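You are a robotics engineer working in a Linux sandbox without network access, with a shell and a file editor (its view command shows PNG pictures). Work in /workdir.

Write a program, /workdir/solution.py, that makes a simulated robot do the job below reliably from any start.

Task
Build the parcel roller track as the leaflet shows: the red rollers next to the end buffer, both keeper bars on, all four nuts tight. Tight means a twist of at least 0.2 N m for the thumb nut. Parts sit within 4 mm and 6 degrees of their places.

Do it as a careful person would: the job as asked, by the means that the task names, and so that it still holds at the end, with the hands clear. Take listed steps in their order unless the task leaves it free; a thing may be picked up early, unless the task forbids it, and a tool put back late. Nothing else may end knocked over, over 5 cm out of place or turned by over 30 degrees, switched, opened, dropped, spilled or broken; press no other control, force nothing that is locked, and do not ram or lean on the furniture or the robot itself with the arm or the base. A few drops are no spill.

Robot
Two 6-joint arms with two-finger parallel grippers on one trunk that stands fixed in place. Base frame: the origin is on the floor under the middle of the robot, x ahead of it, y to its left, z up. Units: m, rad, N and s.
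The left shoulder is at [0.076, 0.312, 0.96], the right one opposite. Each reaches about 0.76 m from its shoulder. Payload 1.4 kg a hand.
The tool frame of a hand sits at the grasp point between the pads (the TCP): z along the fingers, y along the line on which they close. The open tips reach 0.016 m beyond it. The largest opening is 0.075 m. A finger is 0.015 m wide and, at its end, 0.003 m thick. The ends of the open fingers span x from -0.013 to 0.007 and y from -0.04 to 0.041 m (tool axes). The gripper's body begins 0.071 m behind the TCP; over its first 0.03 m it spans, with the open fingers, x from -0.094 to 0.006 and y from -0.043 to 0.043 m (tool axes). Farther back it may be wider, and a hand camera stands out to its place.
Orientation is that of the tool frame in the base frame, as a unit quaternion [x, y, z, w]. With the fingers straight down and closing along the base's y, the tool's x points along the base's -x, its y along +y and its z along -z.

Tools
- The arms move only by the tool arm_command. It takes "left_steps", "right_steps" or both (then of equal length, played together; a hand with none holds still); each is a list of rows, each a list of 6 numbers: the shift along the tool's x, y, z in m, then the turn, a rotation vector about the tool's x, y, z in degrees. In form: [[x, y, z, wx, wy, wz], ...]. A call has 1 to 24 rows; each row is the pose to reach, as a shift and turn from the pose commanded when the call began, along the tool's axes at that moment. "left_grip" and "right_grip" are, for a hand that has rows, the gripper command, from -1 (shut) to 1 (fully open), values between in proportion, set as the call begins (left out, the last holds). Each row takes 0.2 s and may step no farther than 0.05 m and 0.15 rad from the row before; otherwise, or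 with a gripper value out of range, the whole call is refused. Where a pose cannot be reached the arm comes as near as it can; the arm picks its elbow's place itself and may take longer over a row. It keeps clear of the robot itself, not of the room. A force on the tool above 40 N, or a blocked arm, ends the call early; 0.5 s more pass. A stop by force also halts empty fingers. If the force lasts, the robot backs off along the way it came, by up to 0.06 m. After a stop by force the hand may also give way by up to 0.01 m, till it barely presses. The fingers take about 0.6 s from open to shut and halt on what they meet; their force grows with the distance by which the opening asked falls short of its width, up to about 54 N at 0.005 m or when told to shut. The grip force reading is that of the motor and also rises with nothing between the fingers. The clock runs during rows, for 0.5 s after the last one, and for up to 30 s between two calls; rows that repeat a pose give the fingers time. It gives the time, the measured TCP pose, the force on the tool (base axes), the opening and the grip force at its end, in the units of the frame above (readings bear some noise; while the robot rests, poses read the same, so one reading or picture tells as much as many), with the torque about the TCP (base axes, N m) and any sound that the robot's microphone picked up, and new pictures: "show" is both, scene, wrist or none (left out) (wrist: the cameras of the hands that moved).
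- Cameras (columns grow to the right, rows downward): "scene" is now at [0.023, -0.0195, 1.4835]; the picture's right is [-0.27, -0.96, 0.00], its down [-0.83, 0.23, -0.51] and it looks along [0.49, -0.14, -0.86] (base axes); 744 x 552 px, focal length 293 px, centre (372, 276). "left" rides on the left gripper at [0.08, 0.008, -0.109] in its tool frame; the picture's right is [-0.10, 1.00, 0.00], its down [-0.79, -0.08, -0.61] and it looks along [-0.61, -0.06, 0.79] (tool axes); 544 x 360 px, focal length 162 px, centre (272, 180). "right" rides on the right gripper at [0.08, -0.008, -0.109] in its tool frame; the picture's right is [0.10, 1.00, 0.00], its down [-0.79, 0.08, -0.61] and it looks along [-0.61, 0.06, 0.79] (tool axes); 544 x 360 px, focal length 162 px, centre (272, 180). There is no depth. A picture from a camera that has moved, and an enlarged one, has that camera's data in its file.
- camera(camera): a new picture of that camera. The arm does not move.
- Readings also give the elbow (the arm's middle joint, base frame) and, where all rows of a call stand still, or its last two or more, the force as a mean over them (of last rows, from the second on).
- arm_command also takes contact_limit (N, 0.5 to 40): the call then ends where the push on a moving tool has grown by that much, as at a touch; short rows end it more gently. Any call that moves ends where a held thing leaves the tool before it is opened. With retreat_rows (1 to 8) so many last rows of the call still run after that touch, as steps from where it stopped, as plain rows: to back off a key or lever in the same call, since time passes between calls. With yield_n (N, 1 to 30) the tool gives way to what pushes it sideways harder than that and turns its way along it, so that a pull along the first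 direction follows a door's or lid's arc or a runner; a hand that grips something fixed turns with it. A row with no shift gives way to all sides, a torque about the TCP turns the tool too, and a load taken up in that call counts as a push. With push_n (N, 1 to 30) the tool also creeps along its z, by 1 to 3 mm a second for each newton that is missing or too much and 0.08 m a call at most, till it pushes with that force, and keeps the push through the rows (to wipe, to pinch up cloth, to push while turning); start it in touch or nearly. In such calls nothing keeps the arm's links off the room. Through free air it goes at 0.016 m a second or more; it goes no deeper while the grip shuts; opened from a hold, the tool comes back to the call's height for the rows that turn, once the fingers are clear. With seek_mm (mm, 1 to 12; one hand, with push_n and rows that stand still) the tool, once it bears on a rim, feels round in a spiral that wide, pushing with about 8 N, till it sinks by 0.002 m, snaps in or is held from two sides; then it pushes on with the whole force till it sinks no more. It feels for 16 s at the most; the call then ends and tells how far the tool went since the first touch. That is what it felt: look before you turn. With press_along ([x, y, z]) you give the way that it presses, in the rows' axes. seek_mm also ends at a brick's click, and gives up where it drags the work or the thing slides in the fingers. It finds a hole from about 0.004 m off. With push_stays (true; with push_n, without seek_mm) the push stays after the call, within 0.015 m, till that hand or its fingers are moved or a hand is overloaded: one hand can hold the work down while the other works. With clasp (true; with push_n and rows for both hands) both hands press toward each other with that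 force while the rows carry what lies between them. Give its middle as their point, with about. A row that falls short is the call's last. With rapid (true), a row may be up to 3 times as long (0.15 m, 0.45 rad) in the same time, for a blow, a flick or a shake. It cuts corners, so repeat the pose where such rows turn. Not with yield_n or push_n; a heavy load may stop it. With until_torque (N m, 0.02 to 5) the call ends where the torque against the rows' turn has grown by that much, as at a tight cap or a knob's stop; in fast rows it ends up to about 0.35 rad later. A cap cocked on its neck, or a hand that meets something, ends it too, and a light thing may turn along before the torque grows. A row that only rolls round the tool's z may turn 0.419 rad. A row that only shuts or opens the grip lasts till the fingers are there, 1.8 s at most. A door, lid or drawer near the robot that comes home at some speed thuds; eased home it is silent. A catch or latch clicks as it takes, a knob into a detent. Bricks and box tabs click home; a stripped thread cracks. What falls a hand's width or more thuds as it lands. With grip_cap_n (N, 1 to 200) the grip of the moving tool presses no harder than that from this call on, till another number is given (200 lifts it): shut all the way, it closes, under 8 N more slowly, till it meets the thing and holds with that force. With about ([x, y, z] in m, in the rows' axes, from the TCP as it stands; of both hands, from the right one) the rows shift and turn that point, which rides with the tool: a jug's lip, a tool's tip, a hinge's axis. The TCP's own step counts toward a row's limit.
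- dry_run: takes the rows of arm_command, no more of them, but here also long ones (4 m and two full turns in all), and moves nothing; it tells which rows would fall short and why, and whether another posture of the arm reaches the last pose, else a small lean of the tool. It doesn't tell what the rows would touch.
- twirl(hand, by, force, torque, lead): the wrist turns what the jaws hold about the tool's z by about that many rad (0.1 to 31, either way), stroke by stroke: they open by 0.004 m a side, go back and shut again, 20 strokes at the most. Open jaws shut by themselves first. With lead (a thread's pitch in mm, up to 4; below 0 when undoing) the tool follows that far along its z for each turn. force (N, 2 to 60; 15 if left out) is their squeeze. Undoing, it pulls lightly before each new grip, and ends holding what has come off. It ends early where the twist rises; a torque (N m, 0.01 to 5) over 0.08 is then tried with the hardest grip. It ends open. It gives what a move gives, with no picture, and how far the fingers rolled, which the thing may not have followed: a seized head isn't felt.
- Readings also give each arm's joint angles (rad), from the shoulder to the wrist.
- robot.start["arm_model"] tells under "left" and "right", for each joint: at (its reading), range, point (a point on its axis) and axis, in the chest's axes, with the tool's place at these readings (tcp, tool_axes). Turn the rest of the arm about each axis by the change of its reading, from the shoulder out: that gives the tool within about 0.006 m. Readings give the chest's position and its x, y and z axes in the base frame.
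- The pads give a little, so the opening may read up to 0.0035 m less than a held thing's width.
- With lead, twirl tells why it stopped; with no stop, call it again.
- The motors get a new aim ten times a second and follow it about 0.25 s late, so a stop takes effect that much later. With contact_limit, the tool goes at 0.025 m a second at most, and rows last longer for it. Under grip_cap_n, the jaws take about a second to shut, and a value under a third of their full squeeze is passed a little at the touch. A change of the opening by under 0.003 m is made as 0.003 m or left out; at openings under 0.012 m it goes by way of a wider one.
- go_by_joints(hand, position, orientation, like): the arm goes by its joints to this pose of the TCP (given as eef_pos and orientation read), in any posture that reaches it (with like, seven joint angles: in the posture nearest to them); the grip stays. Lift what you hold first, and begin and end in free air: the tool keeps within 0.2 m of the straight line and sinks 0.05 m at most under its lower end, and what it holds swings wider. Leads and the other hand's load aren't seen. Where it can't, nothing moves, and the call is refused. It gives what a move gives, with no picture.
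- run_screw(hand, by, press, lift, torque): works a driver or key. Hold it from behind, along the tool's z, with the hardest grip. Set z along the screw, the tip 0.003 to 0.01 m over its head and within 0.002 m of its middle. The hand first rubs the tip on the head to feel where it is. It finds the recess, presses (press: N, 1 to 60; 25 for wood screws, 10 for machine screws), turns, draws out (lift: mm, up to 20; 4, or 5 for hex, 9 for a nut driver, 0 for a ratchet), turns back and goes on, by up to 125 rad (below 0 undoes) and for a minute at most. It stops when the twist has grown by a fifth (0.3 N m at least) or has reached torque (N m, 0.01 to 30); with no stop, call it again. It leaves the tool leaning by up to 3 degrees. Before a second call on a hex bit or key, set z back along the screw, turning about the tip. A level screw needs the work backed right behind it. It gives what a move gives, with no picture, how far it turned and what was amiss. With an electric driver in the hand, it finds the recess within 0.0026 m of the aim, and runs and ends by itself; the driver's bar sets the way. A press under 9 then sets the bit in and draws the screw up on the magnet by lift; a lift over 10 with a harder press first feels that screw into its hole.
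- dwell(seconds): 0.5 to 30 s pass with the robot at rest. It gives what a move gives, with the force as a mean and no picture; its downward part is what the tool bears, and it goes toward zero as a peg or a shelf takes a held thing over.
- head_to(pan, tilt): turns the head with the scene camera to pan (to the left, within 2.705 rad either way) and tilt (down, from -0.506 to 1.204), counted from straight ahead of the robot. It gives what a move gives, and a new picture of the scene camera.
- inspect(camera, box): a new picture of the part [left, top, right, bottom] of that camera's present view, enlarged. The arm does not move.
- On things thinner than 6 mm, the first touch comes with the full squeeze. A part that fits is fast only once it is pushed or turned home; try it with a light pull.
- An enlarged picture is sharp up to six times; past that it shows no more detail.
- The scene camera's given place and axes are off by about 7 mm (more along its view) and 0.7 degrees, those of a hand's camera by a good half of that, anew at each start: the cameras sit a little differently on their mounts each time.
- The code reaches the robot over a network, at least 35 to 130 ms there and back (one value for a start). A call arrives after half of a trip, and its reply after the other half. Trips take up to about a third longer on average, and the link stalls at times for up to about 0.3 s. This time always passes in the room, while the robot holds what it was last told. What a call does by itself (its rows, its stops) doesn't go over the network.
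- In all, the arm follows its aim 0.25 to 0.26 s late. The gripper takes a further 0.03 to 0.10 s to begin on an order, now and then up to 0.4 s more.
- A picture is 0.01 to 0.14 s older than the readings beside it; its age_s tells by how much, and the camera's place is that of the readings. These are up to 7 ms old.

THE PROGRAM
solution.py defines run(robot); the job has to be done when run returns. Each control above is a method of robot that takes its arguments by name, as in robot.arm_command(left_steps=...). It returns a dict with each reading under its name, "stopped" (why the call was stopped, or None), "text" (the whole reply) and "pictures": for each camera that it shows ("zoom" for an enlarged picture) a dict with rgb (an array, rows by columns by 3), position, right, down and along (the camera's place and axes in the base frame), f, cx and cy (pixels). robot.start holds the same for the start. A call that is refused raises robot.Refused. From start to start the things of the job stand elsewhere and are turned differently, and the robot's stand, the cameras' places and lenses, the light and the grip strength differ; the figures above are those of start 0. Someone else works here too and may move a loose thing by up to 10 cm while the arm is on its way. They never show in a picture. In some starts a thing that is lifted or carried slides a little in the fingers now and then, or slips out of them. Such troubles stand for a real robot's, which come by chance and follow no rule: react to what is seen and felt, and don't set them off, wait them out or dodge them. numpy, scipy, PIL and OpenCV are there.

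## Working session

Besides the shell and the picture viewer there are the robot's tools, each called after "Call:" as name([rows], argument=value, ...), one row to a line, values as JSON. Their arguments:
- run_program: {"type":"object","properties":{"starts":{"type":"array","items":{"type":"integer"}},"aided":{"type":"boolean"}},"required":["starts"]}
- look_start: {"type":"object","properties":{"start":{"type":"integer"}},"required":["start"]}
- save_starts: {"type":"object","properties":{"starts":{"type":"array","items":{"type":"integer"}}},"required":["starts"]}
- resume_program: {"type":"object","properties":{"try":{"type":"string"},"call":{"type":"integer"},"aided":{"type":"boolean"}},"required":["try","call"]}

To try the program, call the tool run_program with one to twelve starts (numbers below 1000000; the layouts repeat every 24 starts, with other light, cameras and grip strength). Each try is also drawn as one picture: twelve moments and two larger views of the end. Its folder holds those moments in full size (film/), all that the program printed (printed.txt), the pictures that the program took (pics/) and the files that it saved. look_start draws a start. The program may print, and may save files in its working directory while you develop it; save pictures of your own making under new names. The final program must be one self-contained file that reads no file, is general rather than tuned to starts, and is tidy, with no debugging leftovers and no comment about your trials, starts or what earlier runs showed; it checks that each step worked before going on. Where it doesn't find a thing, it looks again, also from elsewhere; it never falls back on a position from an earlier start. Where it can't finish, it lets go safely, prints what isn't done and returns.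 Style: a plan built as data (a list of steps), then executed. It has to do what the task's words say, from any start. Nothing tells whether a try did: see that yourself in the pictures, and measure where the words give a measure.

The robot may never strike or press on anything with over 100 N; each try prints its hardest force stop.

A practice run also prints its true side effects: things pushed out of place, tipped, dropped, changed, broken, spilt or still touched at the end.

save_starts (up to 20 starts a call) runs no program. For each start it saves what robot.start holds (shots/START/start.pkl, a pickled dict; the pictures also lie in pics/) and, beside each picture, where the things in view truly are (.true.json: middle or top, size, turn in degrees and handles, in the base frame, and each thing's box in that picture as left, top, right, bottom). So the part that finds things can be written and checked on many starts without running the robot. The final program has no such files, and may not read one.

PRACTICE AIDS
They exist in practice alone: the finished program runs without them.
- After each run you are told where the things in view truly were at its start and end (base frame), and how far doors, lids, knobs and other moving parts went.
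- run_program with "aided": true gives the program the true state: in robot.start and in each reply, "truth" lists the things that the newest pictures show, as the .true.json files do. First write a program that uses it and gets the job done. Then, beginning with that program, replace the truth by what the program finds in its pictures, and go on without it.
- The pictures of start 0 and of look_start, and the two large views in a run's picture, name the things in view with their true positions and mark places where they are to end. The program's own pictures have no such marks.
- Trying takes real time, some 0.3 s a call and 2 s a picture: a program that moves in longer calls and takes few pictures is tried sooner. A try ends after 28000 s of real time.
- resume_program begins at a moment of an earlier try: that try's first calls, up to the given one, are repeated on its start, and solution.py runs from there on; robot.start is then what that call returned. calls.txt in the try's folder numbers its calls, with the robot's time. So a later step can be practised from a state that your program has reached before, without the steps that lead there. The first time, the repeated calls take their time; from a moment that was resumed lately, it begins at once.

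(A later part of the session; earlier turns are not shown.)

```bash
cd /workdir/dev && cat p7_scene.py p6_robot.py
```

```text
# ---------------------------------------------------------------- what lies where

def on_frame(x, y, z):
    return pose(np.array([x, y, z]) * MM)


ROLLER_SEATS = [on_frame(x, 0, AXLE_Z) for x in SLOTS]
BAR_SEATS = [on_frame(np.mean(STUDS), y, RAIL_TOP + 8) for y in (-RAIL_Y, RAIL_Y)]
NUT_SEATS = [on_frame(x, y, RAIL_TOP + 16 + 9) for y in (-RAIL_Y, RAIL_Y) for x in STUDS]
BUFFER_SEAT = on_frame(PIN_X, 0, TIE_TOP + 25)
RACK_SEATS = [on_frame(x, 0, RACK_AXLE_Z) for x in RACK_SLOTS]
ROLLERS = ("steel", "red")
KIT = {"frame": 1, "rack": 2, "steel": 6, "red": 2, "bar": 2, "nut": 4, "buffer": 1}
PLAY = {"bar": doubt((0.3, 0.3, 0.1), 0.03), "nut": doubt((0.3, 0.3, 3), (1, 1, 0)), "buffer": doubt((0.5, 0.5, 2), 1),
        **dict.fromkeys(ROLLERS, doubt((0.3, 1.5, 0.2), (0.1, 0, 0.2)))}
STRAYS = [np.r_[side * 0.012 * axis, 0, 0, 0] for axis in (EX, EZ, EY) for side in (1, -1)]     # of a hand
SLIDES = [np.array([x * MM, 0, z * MM, 0, angle * DEG, 0])                                      # between the pads
          for angle in (0, 8, -8) for x, z in ((0, 0), (0, -5), (0, 5), (5, 0), (-5, 0))][1:]
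SPOTS = 0.01 * np.mgrid[20:80, -70:70, :1].transpose(1, 2, 3, 0)[:, :, 0]                      # on the table
COLOURS = {"frame": BLUE, "rack": WOOD, "steel": STEEL, "red": RED, "bar": YELLOW, "nut": BLACK, "buffer": BLACK}


def colour_match(picture, things, thing):
    """How well the picture's colours agree with the thing's, where it should be in sight (0 to 1)."""
    (shape, T), = picture.place([thing])
    outline = np.clip(picture.project(apply(T, shape.points)), 0, picture.size - 1)
    grid = np.stack(np.meshgrid(*np.linspace(outline.min(0), outline.max(0), 45).T), -1).reshape(-1, 2)
    rays = picture.rays(grid)
    depth, colour, _ = cast([(shape, T)], rays)
    hit = np.flatnonzero(np.isfinite(depth))
    hit = hit[depth[hit] < cast(picture.place([t for t in things if t is not thing]), rays[hit])[0]]
    if len(hit) < 10:
        return 0.0
    return likeness(picture.sample(grid[None, hit], 1)[0], picture.green)[np.arange(len(hit)), colour[hit]].mean()


def overlap(a, b):
    inner = apply(inv(b.T) @ a.T, 0.5 * a.shape.points)
    return np.all((inner > b.shape.low) & (inner < b.shape.high), 1).any()


class Scene:
    """The parts on the table, found in the scene camera's picture and followed up in the hands' pictures."""

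    USUAL_HEIGHT = 0.74     # of a workbench: the first guess, which the fit corrects

    def __init__(self, body):
        self.body, self.parts = body, []
        self.table = Thing("table", pose(EZ * self.USUAL_HEIGHT))
        self.eye, self.box, self.space, self.levelled = None, None, None, False

    @property
    def things(self):
        return self.parts + [t for hand in self.body.hands for t in [hand] + hand.fingers]

    @property
    def frame(self):
        return next(iter(self.all("frame")), None)

    def all(self, *kinds):
        return [part for part in self.parts if part.kind in kinds]

    def add(self, parent, kind, local, seat=None):
        self.parts.append(Thing(kind, parent.T @ local, parent))
        self.parts[-1].seat = seat
        return self.parts[-1]

    def remove(self, part):
        self.parts = [other for other in self.parts if part not in other.line]

    def at(self, holder, seat):
        """The part that sits in a seat of the frame or a rack."""
        return next((part for part in self.parts
                     if part.parent is holder and length((part.local[:3, 3] - seat[:3, 3])[:2]) < 6 * MM), None)

    def on_studs(self, bar):
        return any(bar is self.at(self.frame, seat) for seat in BAR_SEATS)

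    def on_level(self, picture, pixels, height):
        """Where the pixels' rays meet the level at that height over the table (x, y)."""
        T = picture.camera.T
        rays = picture.rays(pixels) @ T[:3, :3].T
        return T[:2, 3] + rays[:, :2] * ((self.table.p[2] + height - T[2, 3]) / np.minimum(rays[:, 2], -0.05))[:, None]

    def table_mask(self, picture, like):
        lit = (like[..., TABLE] > 0.6) & (picture.rgb[..., 1] > 0.6 * picture.green[1])
        lit = cv2.morphologyEx(lit.astype(np.uint8), cv2.MORPH_OPEN, np.ones((5, 5), np.uint8))
        outlines = cv2.findContours(lit, cv2.RETR_EXTERNAL, cv2.CHAIN_APPROX_SIMPLE)[0]
        mask = np.zeros(lit.shape, np.uint8)
        if outlines:
            largest = max(map(cv2.contourArea, outlines))
            hull = cv2.convexHull(np.vstack([o for o in outlines if cv2.contourArea(o) > 0.05 * largest]))
            cv2.fillConvexPoly(mask, hull, 1)
        return mask > 0

    def patches(self, picture, mask, height, join):
        """The patches of a mask that no known thing explains, as rectangles on a level: middle, size and yaw."""
        known = np.isfinite(cast(picture.place(self.things), picture.rays(np.c_[columns, rows] + 0.5))[0])
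        mask = mask.astype(np.uint8)
        mask[rows[known], columns[known]] = 0
        mask = cv2.morphologyEx(mask, cv2.MORPH_OPEN, np.ones((3, 3), np.uint8))
        width = 2 * int(join * picture.f / 2) + 1
        count, labels = cv2.connectedComponents(cv2.dilate(mask, np.ones((width, width), np.uint8)))
        points, labels = self.on_level(picture, np.c_[columns, rows] + 0.5, height), labels[rows, columns]
        for label in np.argsort(-np.bincount(labels, minlength=count)):
            if (labels == label).sum() > (0.012 * picture.f) ** 2:
                middle, (a, b), angle = cv2.minAreaRect(points[labels == label].astype(np.float32))
                yield np.array(middle), np.array([max(a, b), min(a, b)]), (angle + 90 * (a < b)) * DEG

    def guesses(self, picture, kind, mask):
        """Poses on the table that the unexplained patches of the kind's colour suggest."""
        shape = SHAPES[kind]
        size = shape.high - shape.low
        rest = {"frame": 0, "rack": 0, "nut": 9 * MM}.get(kind, -shape.low[2])
        own, join = np.sort(size[:2])[::-1], {"frame": 0.03, "rack": 0.035}.get(kind, 0.002)
        turns = {"frame": (0, np.pi), "rack": (0, np.pi / 2)}.get(kind, (np.pi / 2 * (size[1] > size[0]),))
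        for middle, seen, yaw in self.patches(picture, mask, rest + (shape.high + shape.low)[2] / 2, join):
            within_reach = any(length(middle - hand.chain.base[:2]) < 0.78 for hand in self.body.hands)
            if within_reach and 0.55 * own[0] < seen[0] < 1.3 * own[0] + size[2]:
                spare = seen - own - np.clip(seen - own, 0, size[2])
                options = [(0, -s / 2, s / 2) if abs(s) > 0.015 else (0,) for s in spare]
                yield [flat_pose([*middle, rest], yaw) @ flat_pose([x, y, 0], extra)
                       for x in options[0] for y in options[1] for extra in turns]

    def fill(self, picture, holder, seats, kinds, rises=(0,)):
        """Adds the parts that the picture shows in a holder's empty seats, or that much above them."""
        for seat in seats:
            if not self.at(holder, seat):
                options = [Thing(kind, holder.T @ shifted(seat, EZ * rise), holder) for kind in kinds for rise in rises]
                matches = [colour_match(picture, self.things, option) for option in options]
                if max(matches) > 0.55:
                    best = options[np.argmax(matches)]
                    self.add(holder, best.kind, best.local, seat)

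    def tried(self, picture, kind, local, load):
        """Fits a part from a guess of its pose and its load. Gives its score, and the part with what it truly holds."""
        part = self.add(self.table, kind, local)
        group = [part] + [self.add(part, *item) for item in load]
        doubts = {part: flat_doubt(10, 0 if kind == "nut" else 8)}
        if kind == "frame" and not self.levelled:
            doubts[picture.camera] = doubt((0, 0, 15), 0)
        level = picture.camera.local
        fit([picture], self.things, doubts, (0.025, 0.014, 0.008), group)
        if kind == "rack":
            self.fill(picture, part, RACK_SEATS, ROLLERS)
        elif kind == "frame":
            self.parts = [other for other in self.parts
                          if other.parent is not part or colour_match(picture, self.things, other) > 0.5]
            self.fill(picture, part, BAR_SEATS, ("bar",))
            self.fill(picture, part, ROLLER_SEATS, ROLLERS)
            if all(self.at(part, seat) for seat in BAR_SEATS):
                self.fill(picture, part, NUT_SEATS, ("nut",), (0, 0.006))
                self.fill(picture, part, [BUFFER_SEAT], ("buffer",))
        group = [other for other in self.parts if part in other.line]
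        score = fit([picture], self.things, doubts, (0.006, 0.004), group) * colour_match(picture, self.things, part)
        self.remove(part)
        level, picture.camera.local = picture.camera.local, level
        return score, group, level

    def find_all(self, picture):
        """Finds anew all that is not in a hand. What the frame was known to hold is checked and kept."""
        load = [(part.kind, part.local, part.seat) for part in self.parts if part.parent is self.frame]
        earlier = [part for part in self.parts if part.parent is self.table]
        self.parts = [part for part in self.parts if part.parent in self.body.hands]
        like = likeness(cv2.GaussianBlur(picture.rgb, (0, 0), 0.8), picture.green)
        inside = self.table_mask(picture, like)
        for kind in ("frame", "rack", "bar", "buffer", "nut", "red", "steel"):
            mask = (like[..., COLOURS[kind]] > 0.5) & inside
            while len(self.all(kind)) < KIT[kind]:
                guesses = list(self.guesses(picture, kind, mask))[:8]
                guesses += [[part.local] for part in earlier if part.kind == kind]
                found = [max((self.tried(picture, kind, T, load * (kind == "frame")) for T in options),
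                             key=lambda trial: trial[0]) for options in guesses]
                count = len(self.all(kind))
                for score, group, level in sorted(found, key=lambda trial: -trial[0]):
                    others = self.all(kind)
                    if score > 0.4 and len(others) < KIT[kind] and not any(overlap(group[0], other) for other in others):
                        self.parts += group
                        picture.camera.local = level
                if len(self.all(kind)) == count:
                    break
        doubts = {part: flat_doubt(3, 0 if part.kind == "nut" else 2) for part in self.parts if part.parent is self.table}
        if self.frame and not self.levelled:
            doubts.update({self.table: doubt((0, 0, 3), 0), picture.camera: doubt(7, 0.5)})
            self.levelled = True
        if doubts:
            fit([picture], self.things, doubts, (0.008, 0.005, 0.004))
        self.map_table(picture, inside, like[..., TABLE] > 0.4)

    def aim_head(self, pan):
        """Turns the head to the table, and picks the part of its view round the blue frame."""
        shot = self.body.call("head_to", pan=pan, tilt=0.98)["pictures"]["scene"]
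        self.eye, self.levelled = Thing("camera", told_pose(shot)), False
        picture = self.body.developed("scene", shot, self.eye)
        like = likeness(cv2.GaussianBlur(picture.rgb, (0, 0), 0.8), picture.green)
        self.parts, self.box = [], None
        mask = (like[..., BLUE] > 0.5) & self.table_mask(picture, like)
        for middle, size, _ in self.patches(picture, mask, 0.03, 0.03):
            if size[0] > 0.3:
                corners = [[*middle + (x, y), self.table.p[2]] for x in (-0.26, 0.3) for y in (-0.56, 0.56)]
                pixels = picture.project(apply(inv(self.eye.T), corners))
                half = picture.size / 2 * min(1, (np.ptp(pixels, axis=0) / picture.size).max())
                centre = np.clip((pixels.min(0) + pixels.max(0)) / 2, half, picture.size - half)
                self.box = np.r_[centre - half, centre + half]
                return

    def survey(self):
        if self.eye is None:
            self.aim_head(0.0)
        self.find_all(self.body.picture("scene", self.eye, self.box))

    def map_table(self, picture, inside, green):
        """Notes for each spot how far the table round it is free of all but the known parts."""
        points = apply(inv(self.eye.T) @ self.table.T, SPOTS)
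        grid = picture.project(points).astype(np.float32)
        inside, green = (cv2.remap(mask.astype(np.uint8), grid, None, cv2.INTER_NEAREST) for mask in (inside, green))
        known = np.isfinite(cast(picture.place(self.parts), unit(points).reshape(-1, 3))[0]).reshape(inside.shape)
        bare = inside & (green | cv2.dilate(known.astype(np.uint8), np.ones((3, 3), np.uint8)))
        self.space = 0.01 * cv2.distanceTransform(np.pad(bare, 1), cv2.DIST_L2, 5)[1:-1, 1:-1] - 0.005

    def room_at(self, points):
        """How far the table is free round each of the points."""
        cells = np.round((points - SPOTS[0, 0])[:, :2] / 0.01).astype(int)
        room = self.space[tuple(np.clip(cells, 0, np.array(self.space.shape) - 1).T)]
        for part in self.parts:
            if part.parent is self.table:
                own = apply(inv(part.T), points * (1, 1, 0) + EZ * (self.table.p[2] + 0.01))
                room = np.minimum(room, np.maximum(part.shape.low - own, own - part.shape.high).max(1))
        return room

    def missing(self):
        return [kind for kind in KIT if kind != "rack" and len(self.all(kind)) < KIT[kind]]

    def close_up(self, hand, picture, point):
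        """An enlarged picture of a hand's camera, round a point."""
        centre, half = picture.project(apply(inv(hand.camera.T), point)), picture.size / 9
        centre = np.clip(centre, half, picture.size - half)
        return self.body.picture(hand.side, hand.camera, np.r_[centre - half, centre + half])

    def calibrate(self, hand, picture):
        """Finds where the camera truly sits on the hand, from the outlines of the fingers."""
        things, before = [hand] + hand.fingers, hand.camera.local
        fit([picture], things, {hand.camera: doubt((3, 3, 6), 0)}, (0.1, 0.07, 0.04, 0.02), hand.fingers)
        pictures = [picture, self.close_up(hand, picture, hand.p)]
        share = fit(pictures, things, {hand.camera: doubt((3, 3, 6), 0.1)}, (0.02, 0.012, 0.006), hand.fingers)
        hand.calibrated = share > 0.6
        if not hand.calibrated:
            hand.camera.local = before

    def search(self, pictures, doubts, wanted, movers, slack, steps, wide=False):
        """Fits from where things should be; if that does not convince, more widely and with the movers nudged."""
        before, best = {thing: thing.local for thing in doubts}, None
        for attempt, step in enumerate([np.zeros(6), np.zeros(6), *steps][wide:], wide):
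            for thing in doubts:
                thing.local = nudged(before[thing], step * (thing in movers))
            share = fit(pictures, self.things, doubts, slack if attempt else slack[2:], wanted)
            agreed = best and all(length((thing.local - best[1][thing])[:3, 3]) < 2 * MM for thing in movers)
            if not best or share > best[0]:
                best = share, {thing: thing.local for thing in doubts}
            if share > (0.5 if agreed else 0.72):
                break
        for thing, local in best[1].items():
            thing.local = local

    def doubt_about(self, part):
        """How far a part may be from where it is thought to be, on what carries it."""
        spin = part.kind != "nut"
        if part.parent is self.table:
            return flat_doubt(2, spin)
        if part.grips:
            across = np.square(next(iter(part.grips.values()))[:3, 1])
            return doubt(4 - 2 * across, (3 + 2 * across) * (1, part.kind not in ROLLERS, spin))
        return doubt((4, 2, 2), (1, 0.5, 0.5)) if part.seat is None else PLAY[part.kind]

    def look(self, hands, zoom_on=None):
        """Fits the hands, what they hold and the parts near them to new pictures of the hands' cameras."""
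        pictures = [self.body.picture(hand.side, hand.camera) for hand in hands]
        for hand, picture in zip(hands, pictures):
            if not hand.calibrated and hand.opening > 0.02 and not any(hand in part.grips for part in self.parts):
                self.calibrate(hand, picture)
        held = [part for part in self.parts if part.grips]
        for part in held:
            part.follow()
        for part in self.parts:
            if part.seat is not None:
                part.local = nudged(part.seat, gap(part.seat, part.local) * (PLAY[part.kind] * (1, 1, 1, 0, 0, 0) > MM))
        near = [part for part in self.parts
                if any(part.shape.distance(apply(inv(part.T), [hand.p]))[0] < 0.22 for hand in hands)]
        doubts = {hand: hand.unsure() for hand in hands} | {part: self.doubt_about(part) for part in near}
        small = [part for part in near if len(part.grips) == 1]
        self.search(pictures, {thing: d for thing, d in doubts.items() if thing not in small},
                    [part for part in near if part not in small], hands, (0.14, 0.09, 0.05, 0.025, 0.012), STRAYS,
                    any(doubts[hand][3:].max() > 1.5 * DEG for hand in hands))
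        if zoom_on is not None:
            pictures += [self.close_up(hand, picture, zoom_on.p) for hand, picture in zip(hands, pictures)]
        for part in small:
            self.search(pictures, {part: doubts[part]}, [part], [part], (0.07, 0.04, 0.025, 0.012), SLIDES)
        fit(pictures, self.things, doubts, (0.012,) if zoom_on is None else (0.012, 0.006), near)
        for hand in hands:
            hand.learn()
        for part in held:
            part.hold(part.grips)


# ---------------------------------------------------------------- the robot

DOWN = np.diag([-1.0, 1.0, -1.0])


def tool_turn(yaw=0.0, lean=0.0, tip=0.0):
    """Fingers down, leaning away from the camera's side by lean, then tipped sideways about the yawed x."""
    return turn(EZ * yaw) @ turn(EX * tip) @ turn(-EY * lean) @ DOWN


def between(A, B, share):
    """A pose on the way from A to B, whose yaw never passes behind the arm."""
    a, b = (Rotation.from_matrix(T[:3, :3] @ DOWN).as_euler("ZXY") for T in (A, B))
    R = Rotation.from_euler("ZXY", a + share * (b - a)).as_matrix() @ DOWN
    return pose(A[:3, 3] + share * (B[:3, 3] - A[:3, 3]), R)


class Hand(Thing):
    """An arm's hand: where it is told to be (aim), where it reads (read) and where it truly is (T).

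    The error of the reading is learnt from the hand's pictures, by a Kalman filter over the offsets of the six joints,
    the offset of the arm's foot, and a local rest that fades as the hand moves on.
    """

    SPREAD = np.r_[doubt(0, 2)[3:], doubt(0, 2)[3:], doubt(12, 0.8), doubt(1.5, 0.4)]
    WIDEST = 0.075

    def __init__(self, start, side):
        super().__init__("hand", np.eye(4))
        self.side, self.outward = side, 1 if side == "left" else -1
        self.chain = Chain(start, side)
        self.fingers = [Thing("finger", np.eye(4), self, FINGERS[s]) for s in FINGERS]
        self.error, self.error_cov = np.zeros(18), np.diag(self.SPREAD ** 2)
        self.note(start)
        self.aim, self.last_look, self.aim_known, self.calibrated = self.read, self.read, True, False
        self.last_open = self.WIDEST
        self.camera = Thing("camera", told_pose(start["pictures"][side]), self)

    def note(self, reply):
        side = self.side
        self.read = pose(reply[side + "_eef_pos"], Rotation.from_quat(reply[side + "_orientation"]).as_matrix())
        self.opening = reply[side + "_opening"]
        self.force, self.torque = np.array(reply[side + "_force"]), np.array(reply[side + "_torque"])
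        self.local = self.truly(self.read)
        for s, finger in zip(FINGERS, self.fingers):
            finger.local = pose(EY * s * self.opening / 2)

    def effect(self, read):
        """How the error's 18 numbers move the tool at this reading."""
        foot = np.eye(6)
        foot[:3, 3:] = -skew(read[:3, 3] - self.chain.base)
        return np.c_[self.chain.jacobian(self.chain.solve(read)[0]), foot, np.eye(6)]

    def truly(self, read):
        return nudged(read, self.effect(read) @ self.error)

    def reading_for(self, T, rounds=3):
        read = T
        for _ in range(rounds):
            read = nudged(T, -self.effect(read) @ self.error)
        return read

    def room(self, T):
        return self.chain.solve(self.reading_for(T, 1))[1]

    def path(self, A, B):
        """The way between two readings, as a function of its share: straight, or else by the joints and no lower."""
        (qa, room_a), (qb, room_b) = self.chain.solve(A), self.chain.solve(B)

        def straight(share):
            return between(A, B, share)

        def by_joints(share):
            T = self.chain.posture(qa + share * (qb - qa))[0]
            return shifted(T, EZ * max(0.0, (straight(share) - T)[2, 3]))

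        least = min(self.chain.solve(straight(k / 8))[1] for k in range(1, 8))
        return by_joints if least < min(0.008, room_a, room_b) - 0.001 and min(room_a, room_b) > 0 else straight

    def learn(self):
        """Takes the pose that a fit has just given the hand into the filter."""
        way = gap(self.last_look, self.read)
        keep = np.r_[np.ones(12), np.full(6, np.exp(-0.15 - length(way[:3]) / 0.1 - length(way[3:]) / 0.5))]
        error = keep * self.error
        cov = self.error_cov * np.outer(keep, keep) + np.diag((1 - keep ** 2) * self.SPREAD ** 2)
        H, axes = self.effect(self.read), np.kron(np.eye(2), self.T[:3, :3])
        found = gap(self.read, self.T)
        gain = cov @ H.T @ np.linalg.inv(H @ cov @ H.T + axes @ self.cov @ axes.T)
        self.error, self.error_cov = error + gain @ (found - H @ error), cov - gain @ H @ cov
        self.error[12:] += found - H @ self.error
        self.last_look = self.read

    def unsure(self):
        """The doubt about the hand's pose, along its own axes."""
        H = np.kron(np.eye(2), self.T[:3, :3].T) @ self.effect(self.read)
        return np.hypot(np.sqrt(np.diag(H @ self.error_cov @ H.T)), doubt(2.5, 0.7))


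class Body:
    """The robot's calls, with moves given as lists of poses."""

    def __init__(self, robot):
        self.robot, self.reply = robot, robot.start
        self.hands = [Hand(robot.start, side) for side in HANDS]
        self.greens = {}

    def call(self, name, **arguments):
        self.reply = getattr(self.robot, name)(**arguments)
        if "left_eef_pos" in self.reply:
            for hand in self.hands:
                hand.note(self.reply)
        return self.reply

    def picture(self, name, camera, box=None):
        """A new picture of a camera, or of a box in its view."""
        if box is None:
            shot = self.call("camera", camera=name)["pictures"][name]
        else:
            shot = self.call("inspect", camera=name, box=[int(edge) for edge in box])["pictures"]["zoom"]
        return self.developed(name, shot, camera, box is None or name not in HANDS)

    def developed(self, name, shot, camera, shows_table=True):
        green = table_colour(shot["rgb"]) if shows_table else None
        if green is not None:
            self.greens[name] = green
        return Picture(shot, camera, self.greens.get(name, np.array([100.0, 130.0, 110.0])))

    def play(self, rows, opening=None, **options):
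        """Sends each hand its list of aims, one a row. Tells why the arms stopped early, if they did."""
        count = len(next(iter(rows.values())))
        for first in range(0, count, 24):
            arguments = dict(options)
            for hand, aims in rows.items():
                steps = [inv(hand.aim) @ aim for aim in aims[first:first + 24]]
                arguments[hand.side + "_steps"] = [np.r_[D[:3, 3], turn_of(D) / DEG].tolist() for D in steps]
                if opening is not None:
                    arguments[hand.side + "_grip"] = 2 * opening / Hand.WIDEST - 1
                    hand.last_open = opening or hand.last_open
            reply = self.call("arm_command", **arguments)
            stopped = reply["stopped"] or "out of reach" in reply["text"] and "cut short at the end of the arm's reach"
            for hand, aims in rows.items():
                hand.aim = hand.read if stopped else aims[first:first + 24][-1]
                hand.aim_known &= not stopped
            if stopped:
                return stopped
        return None

    def move(self, ways, speed=0.15, **options):
        """Takes each hand's aim through its list of poses, in step with the other hand's."""
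        rows = {hand: [] for hand in ways}
        ends = [{hand: hand.aim for hand in ways}] + [dict(zip(ways, poses)) for poses in zip(*ways.values())]
        for begin, end in zip(ends, ends[1:]):
            paths = {hand: hand.path(begin[hand], end[hand]) for hand in ways}
            gaps = [gap(path(k / 8), path((k + 1) / 8)) for path in paths.values() for k in range(8)]
            count = int(8 * max(max(length(g[:3]) / (0.2 * speed), length(g[3:]) / 0.14) for g in gaps)) + 1
            for hand, path in paths.items():
                rows[hand] += [path((k + 1) / count) for k in range(count)]
        return self.play(rows, **options)
```

```bash
cd /workdir/dev && cat p4_see.py p3_parts.py x0.py e0.py rp.py looks.py
```

```text
# ---------------------------------------------------------------- pictures and the fit of shapes to them

FEW = 20        # edge points: fewer prove little


class Thing:
    """Something with a pose T, and mostly a shape. It moves with its parent: the table, a rack, the frame or a hand."""

    def __init__(self, kind, T, parent=None, shape=None):
        self.kind, self.shape = kind, shape or SHAPES.get(kind)
        self.parent, self.local = None, None
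        self.grips, self.origin = {}, None      # while it is held: by which hands, and where it can be put back
        self.seat = None                        # the place on its parent that slots or pins keep it in
        self.seen, self.sought, self.cov = 0, 0, None
        self.put(T, parent)

    def put(self, T, parent=None):
        self.parent = parent or self.parent
        self.local = inv(self.parent.T) @ T if self.parent else T

    @property
    def T(self):
        return self.parent.T @ self.local if self.parent else self.local

    @property
    def p(self):
        return self.T[:3, 3]

    @property
    def line(self):
        """The thing itself and all that it rides on."""
        return [self] + (self.parent.line if self.parent else [])

    def hold(self, hands):
        """Notes the poses of the hands that grip it, in its own axes."""
        self.grips = {hand: inv(self.T) @ hand.T for hand in hands}

    def follow(self):
        """Takes the pose that agrees best with where the hands that grip it are now."""
        marks = 0.01 * np.vstack([np.eye(3), -np.eye(3)])
        own = np.vstack([apply(G, marks) for G in self.grips.values()])
        now = np.vstack([apply(hand.T, marks) for hand in self.grips])
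        R = Rotation.align_vectors(now - now.mean(0), own - own.mean(0))[0].as_matrix()
        self.put(pose(now.mean(0) - R @ own.mean(0), R))

    @property
    def share(self):
        """The share of its visible edges that the last fit found where they should be."""
        return self.seen / max(self.sought, FEW)


def told_pose(shot):
    axes = np.array([shot["right"], shot["down"], shot["along"]], float).T
    return pose(shot["position"], Rotation.from_matrix(axes).as_matrix())


def table_colour(rgb):
    x = rgb[::3, ::3].reshape(-1, 3).astype(float) + 1
    green = (x[:, 1] > 1.12 * x[:, 0]) & (x[:, 1] > 1.04 * x[:, 2]) & (x[:, 1] < 1.35 * x[:, 2]) & (x[:, 1] > 50)
    return np.median(x[green], 0) if green.mean() > 0.02 else None


def likeness(rgb, green):
    """For each colour in the last axis: how much it looks like TABLE, BLUE, ... (0 to 1), judged against the table."""
    def over(x, edge, width):
        return np.clip((x - edge) / width + 0.5, 0, 1)

    log = np.log((rgb + 4) / (green + 4))
    a, b, light = log[..., 0] - log[..., 1], log[..., 2] - log[..., 1], log.mean(-1)
    blue = over(b - a, 0.3, 0.2)
    red = over(a, 0.72, 0.2)
    yellow = over(-b - a, 0.05, 0.2) * over(-b, 0.3, 0.15)
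    wood = over(a - b, 0.3, 0.15) * over(a, 0.22, 0.1) * (1 - yellow) * (1 - red)
    greenish = over(-np.hypot(a, b), -0.15, 0.1)
    table = greenish * over(light, -1.1, 0.3)
    plain = (1 - blue) * (1 - red) * (1 - yellow)
    steel = plain * over(light, -0.8, 0.3) * (1 - 0.7 * table) * (1 - 0.7 * wood)
    black = plain * over(-light, 0.38, 0.35) * (1 - 0.7 * table)
    return np.stack([(table + greenish) / 2, blue, yellow, wood, red, steel, black, over(-light, 0, 0.4),
                     plain * over(-light, 0.4, 0.3), 1 - plain * over(-light, 0.55, 0.3)], -1)


class Picture:
    def __init__(self, shot, camera, green):
        self.camera = camera
        self.rgb = shot["rgb"][..., :3].astype(np.float32)
        self.f, self.centre = shot["f"], np.array([shot["cx"], shot["cy"]], float)
        self.size = np.array(self.rgb.shape[1::-1])
        self.green = green
        self.blurred = {}

    def project(self, points):
        """Pixels of points that are given in the camera's axes."""
        return self.centre + self.f * points[..., :2] / np.maximum(points[..., 2:], 1e-3)

    def rays(self, pixels):
        pixels = np.asarray(pixels, float)
        return unit(np.concatenate([(pixels - self.centre) / self.f, np.ones_like(pixels[..., :1])], -1))

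    def sample(self, pixels, scale):
        if scale not in self.blurred:
            self.blurred[scale] = cv2.GaussianBlur(self.rgb, (0, 0), 0.6 * scale)
        grid = (pixels - 0.5).astype(np.float32)
        return cv2.remap(self.blurred[scale], grid, None, cv2.INTER_LINEAR, borderMode=cv2.BORDER_REPLICATE)

    def place(self, things):
        """The things' shapes with their poses in the camera's axes."""
        view = inv(self.camera.T)
        return [(thing.shape, view @ thing.T) for thing in things]


def cast(placed, rays):
    """First hits of the camera's rays on (shape, pose in the camera's axes) pairs: depth, colour, normal."""
    depth, colour, normal = np.full(len(rays), np.inf), np.full(len(rays), TABLE), np.zeros((len(rays), 3))
    for shape, T in placed:
        t, c, n = shape.cast(inv(T)[:3, 3], rays @ T[:3, :3])
        better = t < depth
        depth[better], colour[better], normal[better] = t[better], c[better], n[better] @ T[:3, :3].T
    return depth, colour, normal


def visible_edges(picture, placed, wanted, scale, most=400):
    """Edge points of placed[i], i in wanted, that the picture should show, with the colours on their two sides."""
    owner, local, seen_at, across = [], [], [], []
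    for i in wanted:
        shape, T = placed[i]
        points, tangents = shape.edges(inv(T)[:3, 3])
        X = apply(T, points)
        pixels = picture.project(X)
        run = picture.project(X + MM * tangents @ T[:3, :3].T) - pixels
        speed = np.linalg.norm(run, axis=1)
        ok = np.flatnonzero((X[:, 2] > 0.02) & (speed > 0.2 * picture.f * MM / np.maximum(X[:, 2], 0.02))
                            & np.all((pixels > 4 * scale) & (pixels < picture.size - 4 * scale), 1))
        steps = np.cumsum(np.minimum(speed[ok] * Shape.SPACING / MM, 3 * scale))
        if len(ok):
            ok = ok[np.unique((steps / max(3 * scale, steps[-1] / (3 * most))).astype(int), return_index=True)[1]]
        owner.append(np.full(len(ok), i))
        local.append(points[ok])
        seen_at.append(X[ok])
        across.append(unit(run[ok][:, ::-1] * [1, -1]))
    owner, local, X, across = (np.concatenate(v) for v in (owner, local, seen_at, across))
    ok = cast(placed, unit(X))[0] > np.linalg.norm(X, axis=1) - 0.4 * MM
    owner, local, X, across = owner[ok], local[ok], X[ok], across[ok]
    offsets = np.array([-2.2 * scale, -0.1, 0.1, 2.2 * scale])[:, None, None]
    depth, colour, normal = cast(placed, picture.rays(picture.project(X) + offsets * across).reshape(-1, 3))
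    depth, colour, normal = depth.reshape(4, -1), colour.reshape(4, -1), normal.reshape(4, -1, 3)
    rise = (normal[3] - normal[0]) @ picture.camera.T[2, :3]
    finger = np.array([shape in FINGERS.values() for shape, _ in placed])[owner]
    plain = (colour[0] == colour[1]) & (colour[2] == colour[3]) & (finger | np.all(colour != HAND, 0))
    crease = ((normal[1] * normal[2]).sum(1) < 0.9) & (np.abs(rise) > 0.5) & (colour[0] != STEEL) & ~finger
    ok = plain & ((colour[0] != colour[3]) | crease)
    colour[(colour != HAND) & finger] = NOT_HAND
    sign = np.where(colour[0] == colour[3], np.sign(rise), 0) + (colour[0] == HOLE) - 1 * (colour[3] == HOLE)
    return owner[ok], local[ok], X[ok], across[ok], colour[0][ok], colour[3][ok], sign[ok]


def find_edges(picture, pixels, across, before, after, sign, scale, reach):
    """Searches across each expected edge for a step between its two colours. Gives pixels and which were found."""
    reach = np.broadcast_to(reach, len(pixels))[:, None]
    n = int(np.ceil(reach.max() / scale * 2))
    offsets = np.arange(-n - 6, n + 7) * scale / 2
    line = pixels[:, None] + offsets[:, None] * across[:, None]
    side = (across[:, ::-1] * [1, -1])[:, None] * scale
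    profile = sum(picture.sample(line + k * side, scale) for k in (-1, 0, 1)) / 3
    like = likeness(profile, picture.green)
    root = np.sqrt(profile + 4)
    step = root[:, 7:-3] - root[:, 3:-7]
    strength = np.where(sign[:, None] == 0, np.linalg.norm(step, axis=2), step.sum(2) * sign[:, None] / 1.73)
    rows = np.arange(len(pixels))
    other = like[rows, :, np.maximum(before, after)]
    like[..., TABLE] = np.maximum(like[..., TABLE], 0.5 - other)        # beyond the table, anything else may show
    gate = like[rows, 1:-11, before] * like[rows, 11:-1, after]
    lower, middle, upper = strength[:, :-2], strength[:, 1:-1], strength[:, 2:]
    peak = (middle >= lower) & (middle > upper) & (middle > 0.3) & (gate > 0.2) & (np.abs(offsets[6:-6]) <= reach)
    score = peak * gate * middle / (middle + 1.5) * np.exp(-0.5 * (offsets[6:-6] / (0.7 * reach)) ** 2)
    best = score.argmax(1)
    lower, middle, upper = lower[rows, best], middle[rows, best], upper[rows, best]
    fine = np.clip((upper - lower) / np.maximum(2 * (2 * middle - lower - upper), 1e-6), -0.5, 0.5)
    return pixels + (offsets[6 + best] + fine * scale / 2)[:, None] * across, score[rows, best] > 0


def fit(pictures, things, doubts, slack, wanted=None):
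    """Moves all that is in doubt (things, cameras, what carries them) until the things' edges match the pictures.

    doubts tells how far each may be off, in shifts and turns along its own axes; slack, how far (rad) each round
    searches. Only the edges of the wanted things count (left out: all but the robot); the others just hide.
    """
    free = list(doubts)
    prior = [thing.local for thing in free]
    weight = 1 / np.square(np.concatenate([doubts[thing] for thing in free]))
    wanted = wanted or [thing for thing in things if thing.kind not in ("hand", "finger")]
    indices = [things.index(thing) for thing in wanted]

    def misses(picture, owner, local, found, across, moves):
        stack, camera = np.array([thing.T for thing in things])[owner], picture.camera.T
        points = np.einsum("nij,nj->ni", stack[:, :3, :3], local) + stack[:, :3, 3]
        X = apply(inv(camera), points)
        z = np.maximum(X[:, 2], 1e-3)
        pull = np.c_[across, -(across * X[:, :2]).sum(1) / z] * (picture.f / z)[:, None] @ camera[:3, :3].T
        J = np.zeros((len(X), len(weight)))
        for k, thing in enumerate(free):
            rows, T = np.flatnonzero(moves[owner, k]), thing.T
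            own = pull[rows] @ T[:3, :3] * moves[owner[rows], k, None]
            J[rows, 6 * k:6 * k + 6] = np.c_[own, np.cross(apply(inv(T), points[rows]), own)]
        return ((found - picture.project(X)) * across).sum(1), J

    for angle in slack:
        matches, sought = [], np.zeros(len(things), int)
        for picture in pictures:
            scale = int(np.clip(angle * picture.f / 12, 1, 3))
            owner, local, X, across, *looks = visible_edges(picture, picture.place(things), indices, scale)
            if len(owner):
                reach = np.maximum(3, angle * picture.f * np.clip(0.18 / X[:, 2], 1, 3))
                found, ok = find_edges(picture, picture.project(X), across, *looks, scale, reach)
                moves = np.array([[(f in thing.line) - (f in picture.camera.line) for f in free] for thing in things])
                matches.append((picture, reach[ok], owner[ok], local[ok], found[ok], across[ok], moves))
                sought += np.bincount(owner, minlength=len(things))
        for narrowing in (0.6, 0.4, 0.25, 0.15, 0.1):
            offs = [inv(thing.local) @ P for thing, P in zip(free, prior)]
            pull = weight * np.concatenate([np.r_[off[:3, 3], turn_of(off)] for off in offs])
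            normal, seen = np.diag(weight), np.zeros(len(things), int)
            for picture, reach, *match in matches:
                miss, J = misses(picture, *match)
                width = np.maximum(0.6, narrowing * reach)
                w = 0.1 / width ** 2 / (1 + (miss / width) ** 2) ** 2
                normal += J.T @ (J * w[:, None])
                pull += J.T @ (w * miss)
                seen += np.bincount(match[0][np.abs(miss) < np.maximum(1.5, 0.3 * reach)], minlength=len(things))
            for thing, step in zip(free, np.linalg.solve(normal, pull).reshape(-1, 6)):
                thing.local = thing.local @ pose(step[:3], turn(step[3:]))
    for i in indices:
        things[i].seen, things[i].sought = seen[i], sought[i]
    cov = np.linalg.inv(normal)
    for k, thing in enumerate(free):
        thing.cov = cov[6 * k:6 * k + 6, 6 * k:6 * k + 6]
    return seen.sum() / max(sought.sum(), FEW)


def doubt(shift, angle):
    """Doubt along and about a thing's x, y and z, given in mm and degrees."""
    return np.maximum(np.r_[np.broadcast_to(shift, 3) * MM, np.broadcast_to(angle, 3) * DEG], 1e-6)


def flat_doubt(shift, angle):
    return doubt((shift, shift, 0), (0, 0, angle))

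# ---------------------------------------------------------------- the kit (sizes in mm)

SLOTS = -171.5 + 45 * np.arange(8)          # along the frame, towards the end buffer
STUDS = (-201, 173)
RAIL_Y, RAIL_TOP, SLOT_FLOOR, AXLE_Z, STUD_TOP = 75, 45, 36, 40, 74
PIN_X, PIN_Y, PIN_TOP, TIE_TOP = 201.3, 35, 58, 30
TIES = ((-214, -189, 18), (-26.5, -1.5, 18), (188.5, 214, TIE_TOP))
RACK_SLOTS, RACK_AXLE_Z = 45 * (np.arange(4) - 1.5), 24.7
BAR_HOLE = 187


def frame_shape():
    s = Shape()
    for side in (-1, 1):
        y = side * RAIL_Y
        s.comb(BLUE, (-214, 214), (y - 8, y + 8), (4, RAIL_TOP), SLOTS, 9, SLOT_FLOOR, (2, 2))
        for x in STUDS:
            s.round(STEEL, (x, y, RAIL_TOP), (x, y, STUD_TOP - 0.5), 2.9, rims=(False, False))
        s.round(STEEL, (PIN_X, side * PIN_Y, TIE_TOP), (PIN_X, side * PIN_Y, PIN_TOP - 1), 4, rims=(False, False))
    for *x, top in TIES:
        s.box(BLUE, x, (8 - RAIL_Y, RAIL_Y - 8), (4, top), 4)
    return s.done()


def rack_shape():
    s = Shape()
    s.box(WOOD, (-84, 84), (-69, 69), (0, 6), 0)
    for y in ((-83, -69), (69, 83)):
        s.comb(WOOD, (-84, 84), y, (0, 28), RACK_SLOTS, 10, 20.7, (1.5, 1.5))
    return s.done()


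def roller_shape(colour):
    s = Shape()
    s.round(colour, (0, -61.2, 0), (0, 61.2, 0), 14.1)
    for side in (-1, 1):
        s.round(BLACK, (0, side * 61.2, 0), (0, side * 64.6, 0), 14.1, 12.7, rims=(False, True))
        s.round(STEEL, (0, side * 64.6, 0), (0, side * 81.7, 0), 3.8, rims=(False, True))
    return s.done()


def bar_shape():
    s = Shape()
    s.box(YELLOW, (-198, 198), (-8, 8), (-8, 8))
    for x in (-BAR_HOLE, BAR_HOLE):
        s.hole((x, 0, 8), 3.5)
    return s.done()


def buffer_shape():
    s = Shape()
    s.box(BLACK, (-10.7, 10.7), (-50, 50), (-25, 25))
    for y in (-PIN_Y, PIN_Y):
        s.hole((0, y, 25), 4.8)
    return s.done()


def nut_shape():
    s = Shape(ribbed=True)
    s.round(BLACK, (0, 0, -3.9), (0, 0, 9), 13.1)
    s.round(YELLOW, (0, 0, -9), (0, 0, -3.9), 9.2, rims=(True, False))
    s.hole((0, 0, 9), 3.3)
    return s.done()


# A finger of a shut hand, in the tool's axes: at each z, its span in x and in y.
FINGER = np.array([(16, 6.5, -4.8, 0.1, 2.8), (2.9, 6.3, -16.4, 0.05, 5.2), (-11.2, 6.7, -29, 0.9, 7.6),
                   (-27.2, 6.5, -44.6, 2.2, 14.35), (-47.1, 6.4, -54, 2.2, 22.7), (-66.5, 5.4, -52.1, 3.3, 29)])


def finger_shape(side):
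    sections = [[(x, side * y, z) for x, y in ((near, pad), (far, pad), (far, back), (near, back))]
                for z, near, far, pad, back in FINGER]
    s = Shape()
    for a, b in zip(sections, sections[1:]):
        s.block(HAND, a, b)
    return s.done()


def gripper_shape():
    s = Shape()
    s.box(HAND, (-96, 8), (-50, 50), (-101, -64))
    s.round(HAND, (-44, 0, -101), (-44, 0, -210), 40)
    s.round(HAND, (-10, 0, -150), (85, 0, -125), 8)
    return s.done()


def finger_skin():
    points = []
    for z in range(16, -69, -4):
        near, _, pad, back = (np.interp(-z, -FINGER[:, 0], column) for column in FINGER.T[1:])
        far = np.interp(-z, (-16, 71), (-4.8, -94))
        points += [(x, y, z) for x in np.linspace(near, far, int((near - far) / 6) + 2) for y in (pad, back)]
        points.append((far, (pad + back) / 2, z))
    return np.array(points) * MM


def hand_skin(opening):
    """Points all over the parts of a hand that come near the work: fingers, gripper and camera."""
    finger = FINGER_SKIN + EY * opening / 2
    return np.vstack([finger, finger * (1, -1, 1), GRIPPER_SKIN])


FINGER_SKIN = finger_skin()
GRIPPER_SKIN = MM * np.array([(x, y, -70) for x in range(-96, 9, 13) for y in range(-45, 46, 15)]
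                             + [(x, y, z) for x, z in ((96, -97), (80, -109), (110, -115)) for y in range(-30, 31, 10)])
SHAPES = {"frame": frame_shape(), "rack": rack_shape(), "steel": roller_shape(STEEL), "red": roller_shape(RED),
          "bar": bar_shape(), "buffer": buffer_shape(), "nut": nut_shape(), "hand": gripper_shape()}
FINGERS = {side: finger_shape(side) for side in (-1, 1)}



# ---- development aids
import pickle as _pk, base64 as _b64, zlib as _z, time as _time, traceback as _tb
np.set_printoptions(precision=4,suppress=True,linewidth=170)
RESUME=None
U=np.r_[[1000]*3,[180/np.pi]*3]
def fmt(g): return ' '.join('%5.1f'%v for v in g*U[:len(g)])
def light(r):
    r=dict(r); r['pictures']={k:{a:b for a,b in v.items() if a!='rgb'} for k,v in r.get('pictures',{}).items()}; return r
class Logged:
    def __init__(s,robot):
        s._r=robot; s.start=robot.start; s.Refused=robot.Refused; s.log=[]; s.state=None; s.base=0; s.t=0
        if RESUME:
            s.state=_pk.loads(_z.decompress(_b64.b64decode(RESUME))); s.now=robot.start; s.start=s.state['start']; s.base=s.state['call']
    def __getattr__(s,name):
        def f(**k):
            r=getattr(s._r,name)(**k); s.log.append(dict(name=name,args=k,reply=light(r))); s.t=r.get('time',s.t)
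            if r.get('stopped'): T_('STOP',r['stopped'][:150])
            if r.get('sound') or 'thud' in r.get('text',''): T_('SOUND',r.get('sound'))
            return r
        return f
    def save(s): _pk.dump(dict(start=s._r.start,log=s.log),open('log.pkl','wb'))
_ROBOT=[None]; _TRACE=[None]
def T_(*a):
    r=_ROBOT[0]
    if _TRACE[0] is None: _TRACE[0]=open('trace.txt','w')
    print('%4d %6.1f'%(r.base+len(r.log),r.t),*a,file=_TRACE[0],flush=True)
def plain(o): return {k:v for k,v in vars(o).items() if isinstance(v,(np.ndarray,int,float,bool,str,set,np.number,np.bool_))}
def state_of(j):
    r=j.body.robot; s=j.scene; nodes=[s.table]+j.hands+s.parts
    return dict(seats=1,start=light(r.start),call=r.base+len(r.log),reply=light(j.body.reply),greens=j.body.greens,hands=[(plain(h),h.camera.local,[f.local for f in h.fingers]) for h in j.hands],
        scene=plain(s),job=plain(j),table=s.table.local,eye=s.eye and s.eye.local,
        parts=[(p.kind,nodes.index(p.parent),p.local,{j.hands.index(h):G for h,G in p.grips.items()},p.origin and p.origin[0] in nodes and (nodes.index(p.origin[0]),p.origin[1]),plain(p)) for p in s.parts])
def mark(j,name):
    st=state_of(j); _pk.dump(st,open(f"state_{st['call']}.pkl",'wb')); T_('MARK',name)
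def make(robot):
    _ROBOT[0]=robot; j=Job(robot); st=robot.state
    if st:
        s=j.scene; j.body.greens=st['greens']; j.body.reply=st['reply']; vars(s).update(st['scene']); vars(j).update(st['job']); s.table.local=st['table']; s.eye=None if st['eye'] is None else Thing('camera',st['eye'])
        for h,(v,c,fs) in zip(j.hands,st['hands']):
            vars(h).update(v); h.camera.local=c
            for f,l in zip(h.fingers,fs): f.local=l
        s.parts=[Thing(p[0],np.eye(4)) for p in st['parts']]; nodes=[s.table]+j.hands+s.parts
        for t,(k,i,l,g,*more) in zip(s.parts,st['parts']):
            if more: vars(t).update(more[1]); t.origin=(nodes[more[0][0]],more[0][1]) if more[0] else None
            t.parent,t.local,t.grips=nodes[i],l,{j.hands[h]:G for h,G in g.items()}
            if 'seats' not in st and t.parent.kind in('frame','rack'):
                q=min(RACK_SEATS if t.parent.kind=='rack' else {'bar':BAR_SEATS,'nut':NUT_SEATS,'buffer':[BUFFER_SEAT]}.get(k,ROLLER_SEATS),key=lambda q:length((q-l)[:3,3]))
                if length((q-l)[:2,3])<0.007: t.seat=q@flat_pose((0,0,0),np.pi*(l[0,0]<0))
    return j
def _wrap(cls,name,before=None,after=None):
    old=getattr(cls,name)
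    def new(s,*a,**k):
        b=before(s,*a,**k) if before else None
        r=old(s,*a,**k)
        if after: after(s,r,b,*a,**k)
        return r
    setattr(cls,name,new)
def _where(p): return '%s(%s %.0f)'%(p.kind,' '.join('%.3f'%v for v in p.p),yaw_of(p.T)/DEG)
_wrap(Scene,'look',lambda s,hands,*a,**k:({h:h.T for h in hands},{p:p.local for p in s.parts}),
      lambda s,r,b,hands,*a,**k:T_('  look',' '.join(h.side[0]+'['+fmt(gap(b[0][h],h.T))+']' for h in hands),
            ' '.join('%s %d/%d%s'%(p.kind,p.seen,p.sought,'['+fmt(gap(b[1][p],p.local))+']' if length(gap(b[1][p],p.local)[:3])>0.0015 or p.grips else '') for p in s.parts
                     if p in b[1] and (p.grips or p.kind in('frame','rack','bar') or min(length(p.p-h.p) for h in hands)<0.06) and p.local is not b[1][p])))
_wrap(Scene,'find_all',None,lambda s,r,b,*a,**k:T_('survey missing',s.missing(),' '.join(_where(p) for p in s.parts if p.parent is s.table),'| load',' '.join(p.kind[:3] for p in s.parts if p.parent is s.frame)))
_wrap(Worker,'take',lambda s,part,grasps,*a,**k:T_('take',_where(part),' '.join('%s tilt %.0f'%(h.side,np.arccos(-(part.T@G)[2,2])/DEG) for h,G in grasps.items())),
      lambda s,r,b,part,grasps,*a,**k:T_('  taken',' '.join('['+fmt(gap(G,part.grips[h]))+'] %.4f'%h.opening for h,G in grasps.items())))
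_wrap(Worker,'misses',None,lambda s,r,b,part,seat:T_('  miss',' | '.join(fmt(h.p-T[:3,3])+' F '+str(h.force) for h,T in s.goals(part,s.scene.frame,seat,0.0).items())))
_wrap(Worker,'let_go',lambda s,part,holder,place=None,*a,**k:T_('  let go',part.kind,'' if place is None else ' '.join('['+fmt(gap(T,h.T))+'] F '+str(h.force) for h,T in s.goals(part,holder,place,0.0).items())))
_wrap(Job,'twist',None,lambda s,r,b,hand,nut,torque:T_('  twist',r,hand.torque[2],'asked %.2f'%torque,'h %.1f'%((nut.local[2,3]-NUT_SEATS[0][2,3])/MM)))
_wrap(Job,'pull_needed',None,lambda s,r,b:T_('  pull needed %.3f'%r))
_carry_out=carry_out
def carry_out(job,name,step,*a):
    mark(job,name); return _carry_out(job,name,step,*a)
_init=Trouble.__init__
def _tr(s,*a): _init(s,*a); T_('TROUBLE',*a)
Trouble.__init__=_tr
_wrap(Worker,'free_hands',lambda s:mark(s,'free hands'))
FIRST=None
def run(robot):
    global PLAN
    robot=Logged(robot)
    try:
        j=make(robot)
        if FIRST: PLAN=PLAN[[e[0] for e in PLAN].index(FIRST):]
        work(j)
    finally:
        robot.save()

"""Offline replays: at(run,start,call) gives the job (in the present code) as it stood after that call of a logged try."""
from lib import *
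import os,re,glob,io,contextlib
from PIL import Image
_x0=open('/workdir/dev/x0.py').read()
exec(compile(_x0,'x0','exec'))
class End(BaseException): pass
def folder(run,start): return f'/workdir/runs/{run:03d}_start{start}'
_logs={}
def log_of(run,start):
    if (run,start) not in _logs:
        d=folder(run,start); L=pickle.load(open(d+'/log.pkl','rb'))
        files=sorted((f for f in glob.glob(d+'/pics/*.png') if not f.split('/')[-1].startswith('000')),key=lambda f:int(f.split('/')[-1].split('_')[0])); k=0
        for c in L['log']:
            for name,shot in c['reply']['pictures'].items(): assert name in files[k],(name,files[k]); shot['file']=files[k]; k+=1
        marks=[(int(l.split()[0]),l.split('MARK ')[1].strip()) for l in open(d+'/trace.txt') if ' MARK ' in l]
        L['marks'],L['base']=marks,marks[0][0]
        _logs[run,start]=L
    return _logs[run,start]
def reply_of(L,call):
    r=dict(L['log'][call-1-L['base']]['reply']); r['pictures']={k:dict(v,rgb=np.array(Image.open(v['file']).convert('RGB'))) for k,v in r['pictures'].items()}; return r
class Fake:
    class Refused(Exception): pass
    def __init__(s,L,call,end=10**9,loose=False): s.L,s.i,s.end,s.start,s.loose=L,call,end,L['start'],loose
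    def __getattr__(s,name):
        def f(**k):
            L=s.L
            if s.i>=s.end or s.i-L['base']>=len(L['log']): raise End(f'call {s.i}')
            if L['log'][s.i-L['base']]['name']!=name: raise End(f'call {s.i+1}: {name} asked, log has {L["log"][s.i-L["base"]]["name"]}')
            s.i+=1; return reply_of(L,s.i)
        return f
def state_at(run,start,call):
    cache=f'/tmp/states/{run}_{start}_{call}.pkl'; d=folder(run,start)
    if os.path.exists(f'{d}/state_{call}.pkl'): return pickle.load(open(f'{d}/state_{call}.pkl','rb'))
    if not os.path.exists(cache):
        os.makedirs('/tmp/states',exist_ok=True); L=log_of(run,start)
        c0,name=[m for m in L['marks'] if m[0]<=call and m[1]!='free hands'][-1]
        G={}; exec(compile(open(d+'/solution.py').read(),'solution','exec'),G); G['RESUME']=None; G['mark']=lambda *a:None; G['_TRACE'][0]=open('/dev/null','w')
        r=G['Logged'](Fake(L,c0,call)); r.state=pickle.load(open(f'{d}/state_{c0}.pkl','rb')); r.start=r.state['start']; r.base=c0
        j=G['make'](r); G['PLAN']=G['PLAN'][[e[0] for e in G['PLAN']].index(name):]
        try:
            with contextlib.redirect_stdout(io.StringIO()): G['work'](j)
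        except End as e:
            if r._r.i!=call: print('replay ended at',e)
        pickle.dump(G['state_of'](j),open(cache,'wb'))
    return pickle.load(open(cache,'rb'))
def at(run,start,call,trace=True):
    import sys
    st=state_at(run,start,call); L=log_of(run,start); _TRACE[0]=sys.stdout if trace else open('/dev/null','w')
    r=Logged(Fake(L,call)); r.state=st; r.start=st['start']; r.base=call
    j=make(r); shots=j.shots=[]; old=j.body.developed
    def developed(*a): shots.append(old(*a)); return shots[-1]
    j.body.developed=developed
    return j
def show(j,pictures=None,mag=1.3,path='/tmp/m.png',cols=2):
    ims=[overlay(p,j.scene.things,mag=mag*544/p.size[0],wanted=[t for t in j.scene.things if t.kind!='hand']) for p in pictures or j.shots]
    montage(ims,min(cols,len(ims)),path)
def next_look(j):
    """Does the look that the log has next."""
    f=j.body.robot._r; L=f.L; calls=L['log'][f.i-L['base']:][:4]; hands=[]
    for c in calls:
        if c['name']=='camera' and c['args']['camera'] not in [h.side for h in hands]: hands.append(j.hands[HANDS.index(c['args']['camera'])])
        else: break
    zoom=None
    if len(calls)>len(hands) and calls[len(hands)]['name']=='inspect' and hands[0].calibrated: zoom=min(j.scene.parts,key=lambda p:length(p.p-hands[0].p))
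    j.scene.look(hands,zoom); return hands
if __name__=='__main__':
    import sys
    pics=[];ims=[]
    for spec in sys.argv[1:]:
        run,start,call=map(int,spec.split(':')); j=at(run,start,call); next_look(j)
        ims+=[overlay(p,j.scene.things,mag=float(os.environ.get('MAG',1.3))*544/p.size[0],wanted=[t for t in j.scene.things if t.kind!='hand']) for p in j.shots]
    montage(ims,min(2,len(ims)),'/tmp/m.png')
"""looks.py RUN START: replays the whole try and stores the state before and after every look and survey."""
from rp import *
import sys
def build(run,start):
    d=folder(run,start); L=log_of(run,start); out=[]
    G={}; exec(compile(open(d+'/solution.py').read(),'solution','exec'),G); G['mark']=lambda *a:None; G['_TRACE'][0]=open('/dev/null','w')
    r=G['Logged'](Fake(L,L['base'])); r.state=pickle.load(open(f"{d}/state_{L['base']}.pkl",'rb')); r.start=r.state['start']; r.base=L['base']
    j=G['make'](r); G['PLAN']=G['PLAN'][[e[0] for e in G['PLAN']].index(L['marks'][0][1]):]
    for name in ('look','survey'):
        def new(s,*a,old=getattr(G['Scene'],name),name=name,**k):
            st=pickle.dumps(G['state_of'](j)); call=r._r.i
            z=(a[1] if len(a)>1 else k.get('zoom_on')) if name=='look' else None; zi=None if z is None else s.parts.index(z)
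            res=old(s,*a,**k)
            out.append(dict(kind=name,call=call,end=r._r.i,before=pickle.loads(st),after=pickle.loads(pickle.dumps(G['state_of'](j))),hands=[j.hands.index(h) for h in a[0]] if a else [],zoom=zi))
            return res
        setattr(G['Scene'],name,new)
    try:
        with contextlib.redirect_stdout(io.StringIO()): G['work'](j)
    except End as e: print(e)
    os.makedirs('/tmp/states',exist_ok=True)
    for o in out: pickle.dump(o['before'],open(f"/tmp/states/{run}_{start}_{o['call']}.pkl",'wb'))
    pickle.dump(out,open(f'{d}/looks.pkl','wb')); print(run,start,len(out))
def looks(run,start): return pickle.load(open(f'{folder(run,start)}/looks.pkl','rb'))
def job_from(st,run,start,call,trace=False):
    os.makedirs('/tmp/states',exist_ok=True)
    L=log_of(run,start); _TRACE[0]=sys.stdout if trace else open('/dev/null','w')
    r=Logged(Fake(L,call)); r.state=st; r.start=st['start']; r.base=call
    j=make(r); shots=j.shots=[]; old=j.body.developed
    def developed(*a,**k): shots.append(old(*a,**k)); return shots[-1]
    j.body.developed=developed
    return j
from rp import _TRACE
if __name__=='__main__':
    for s in sys.argv[2:]: build(int(sys.argv[1]),int(s))
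```

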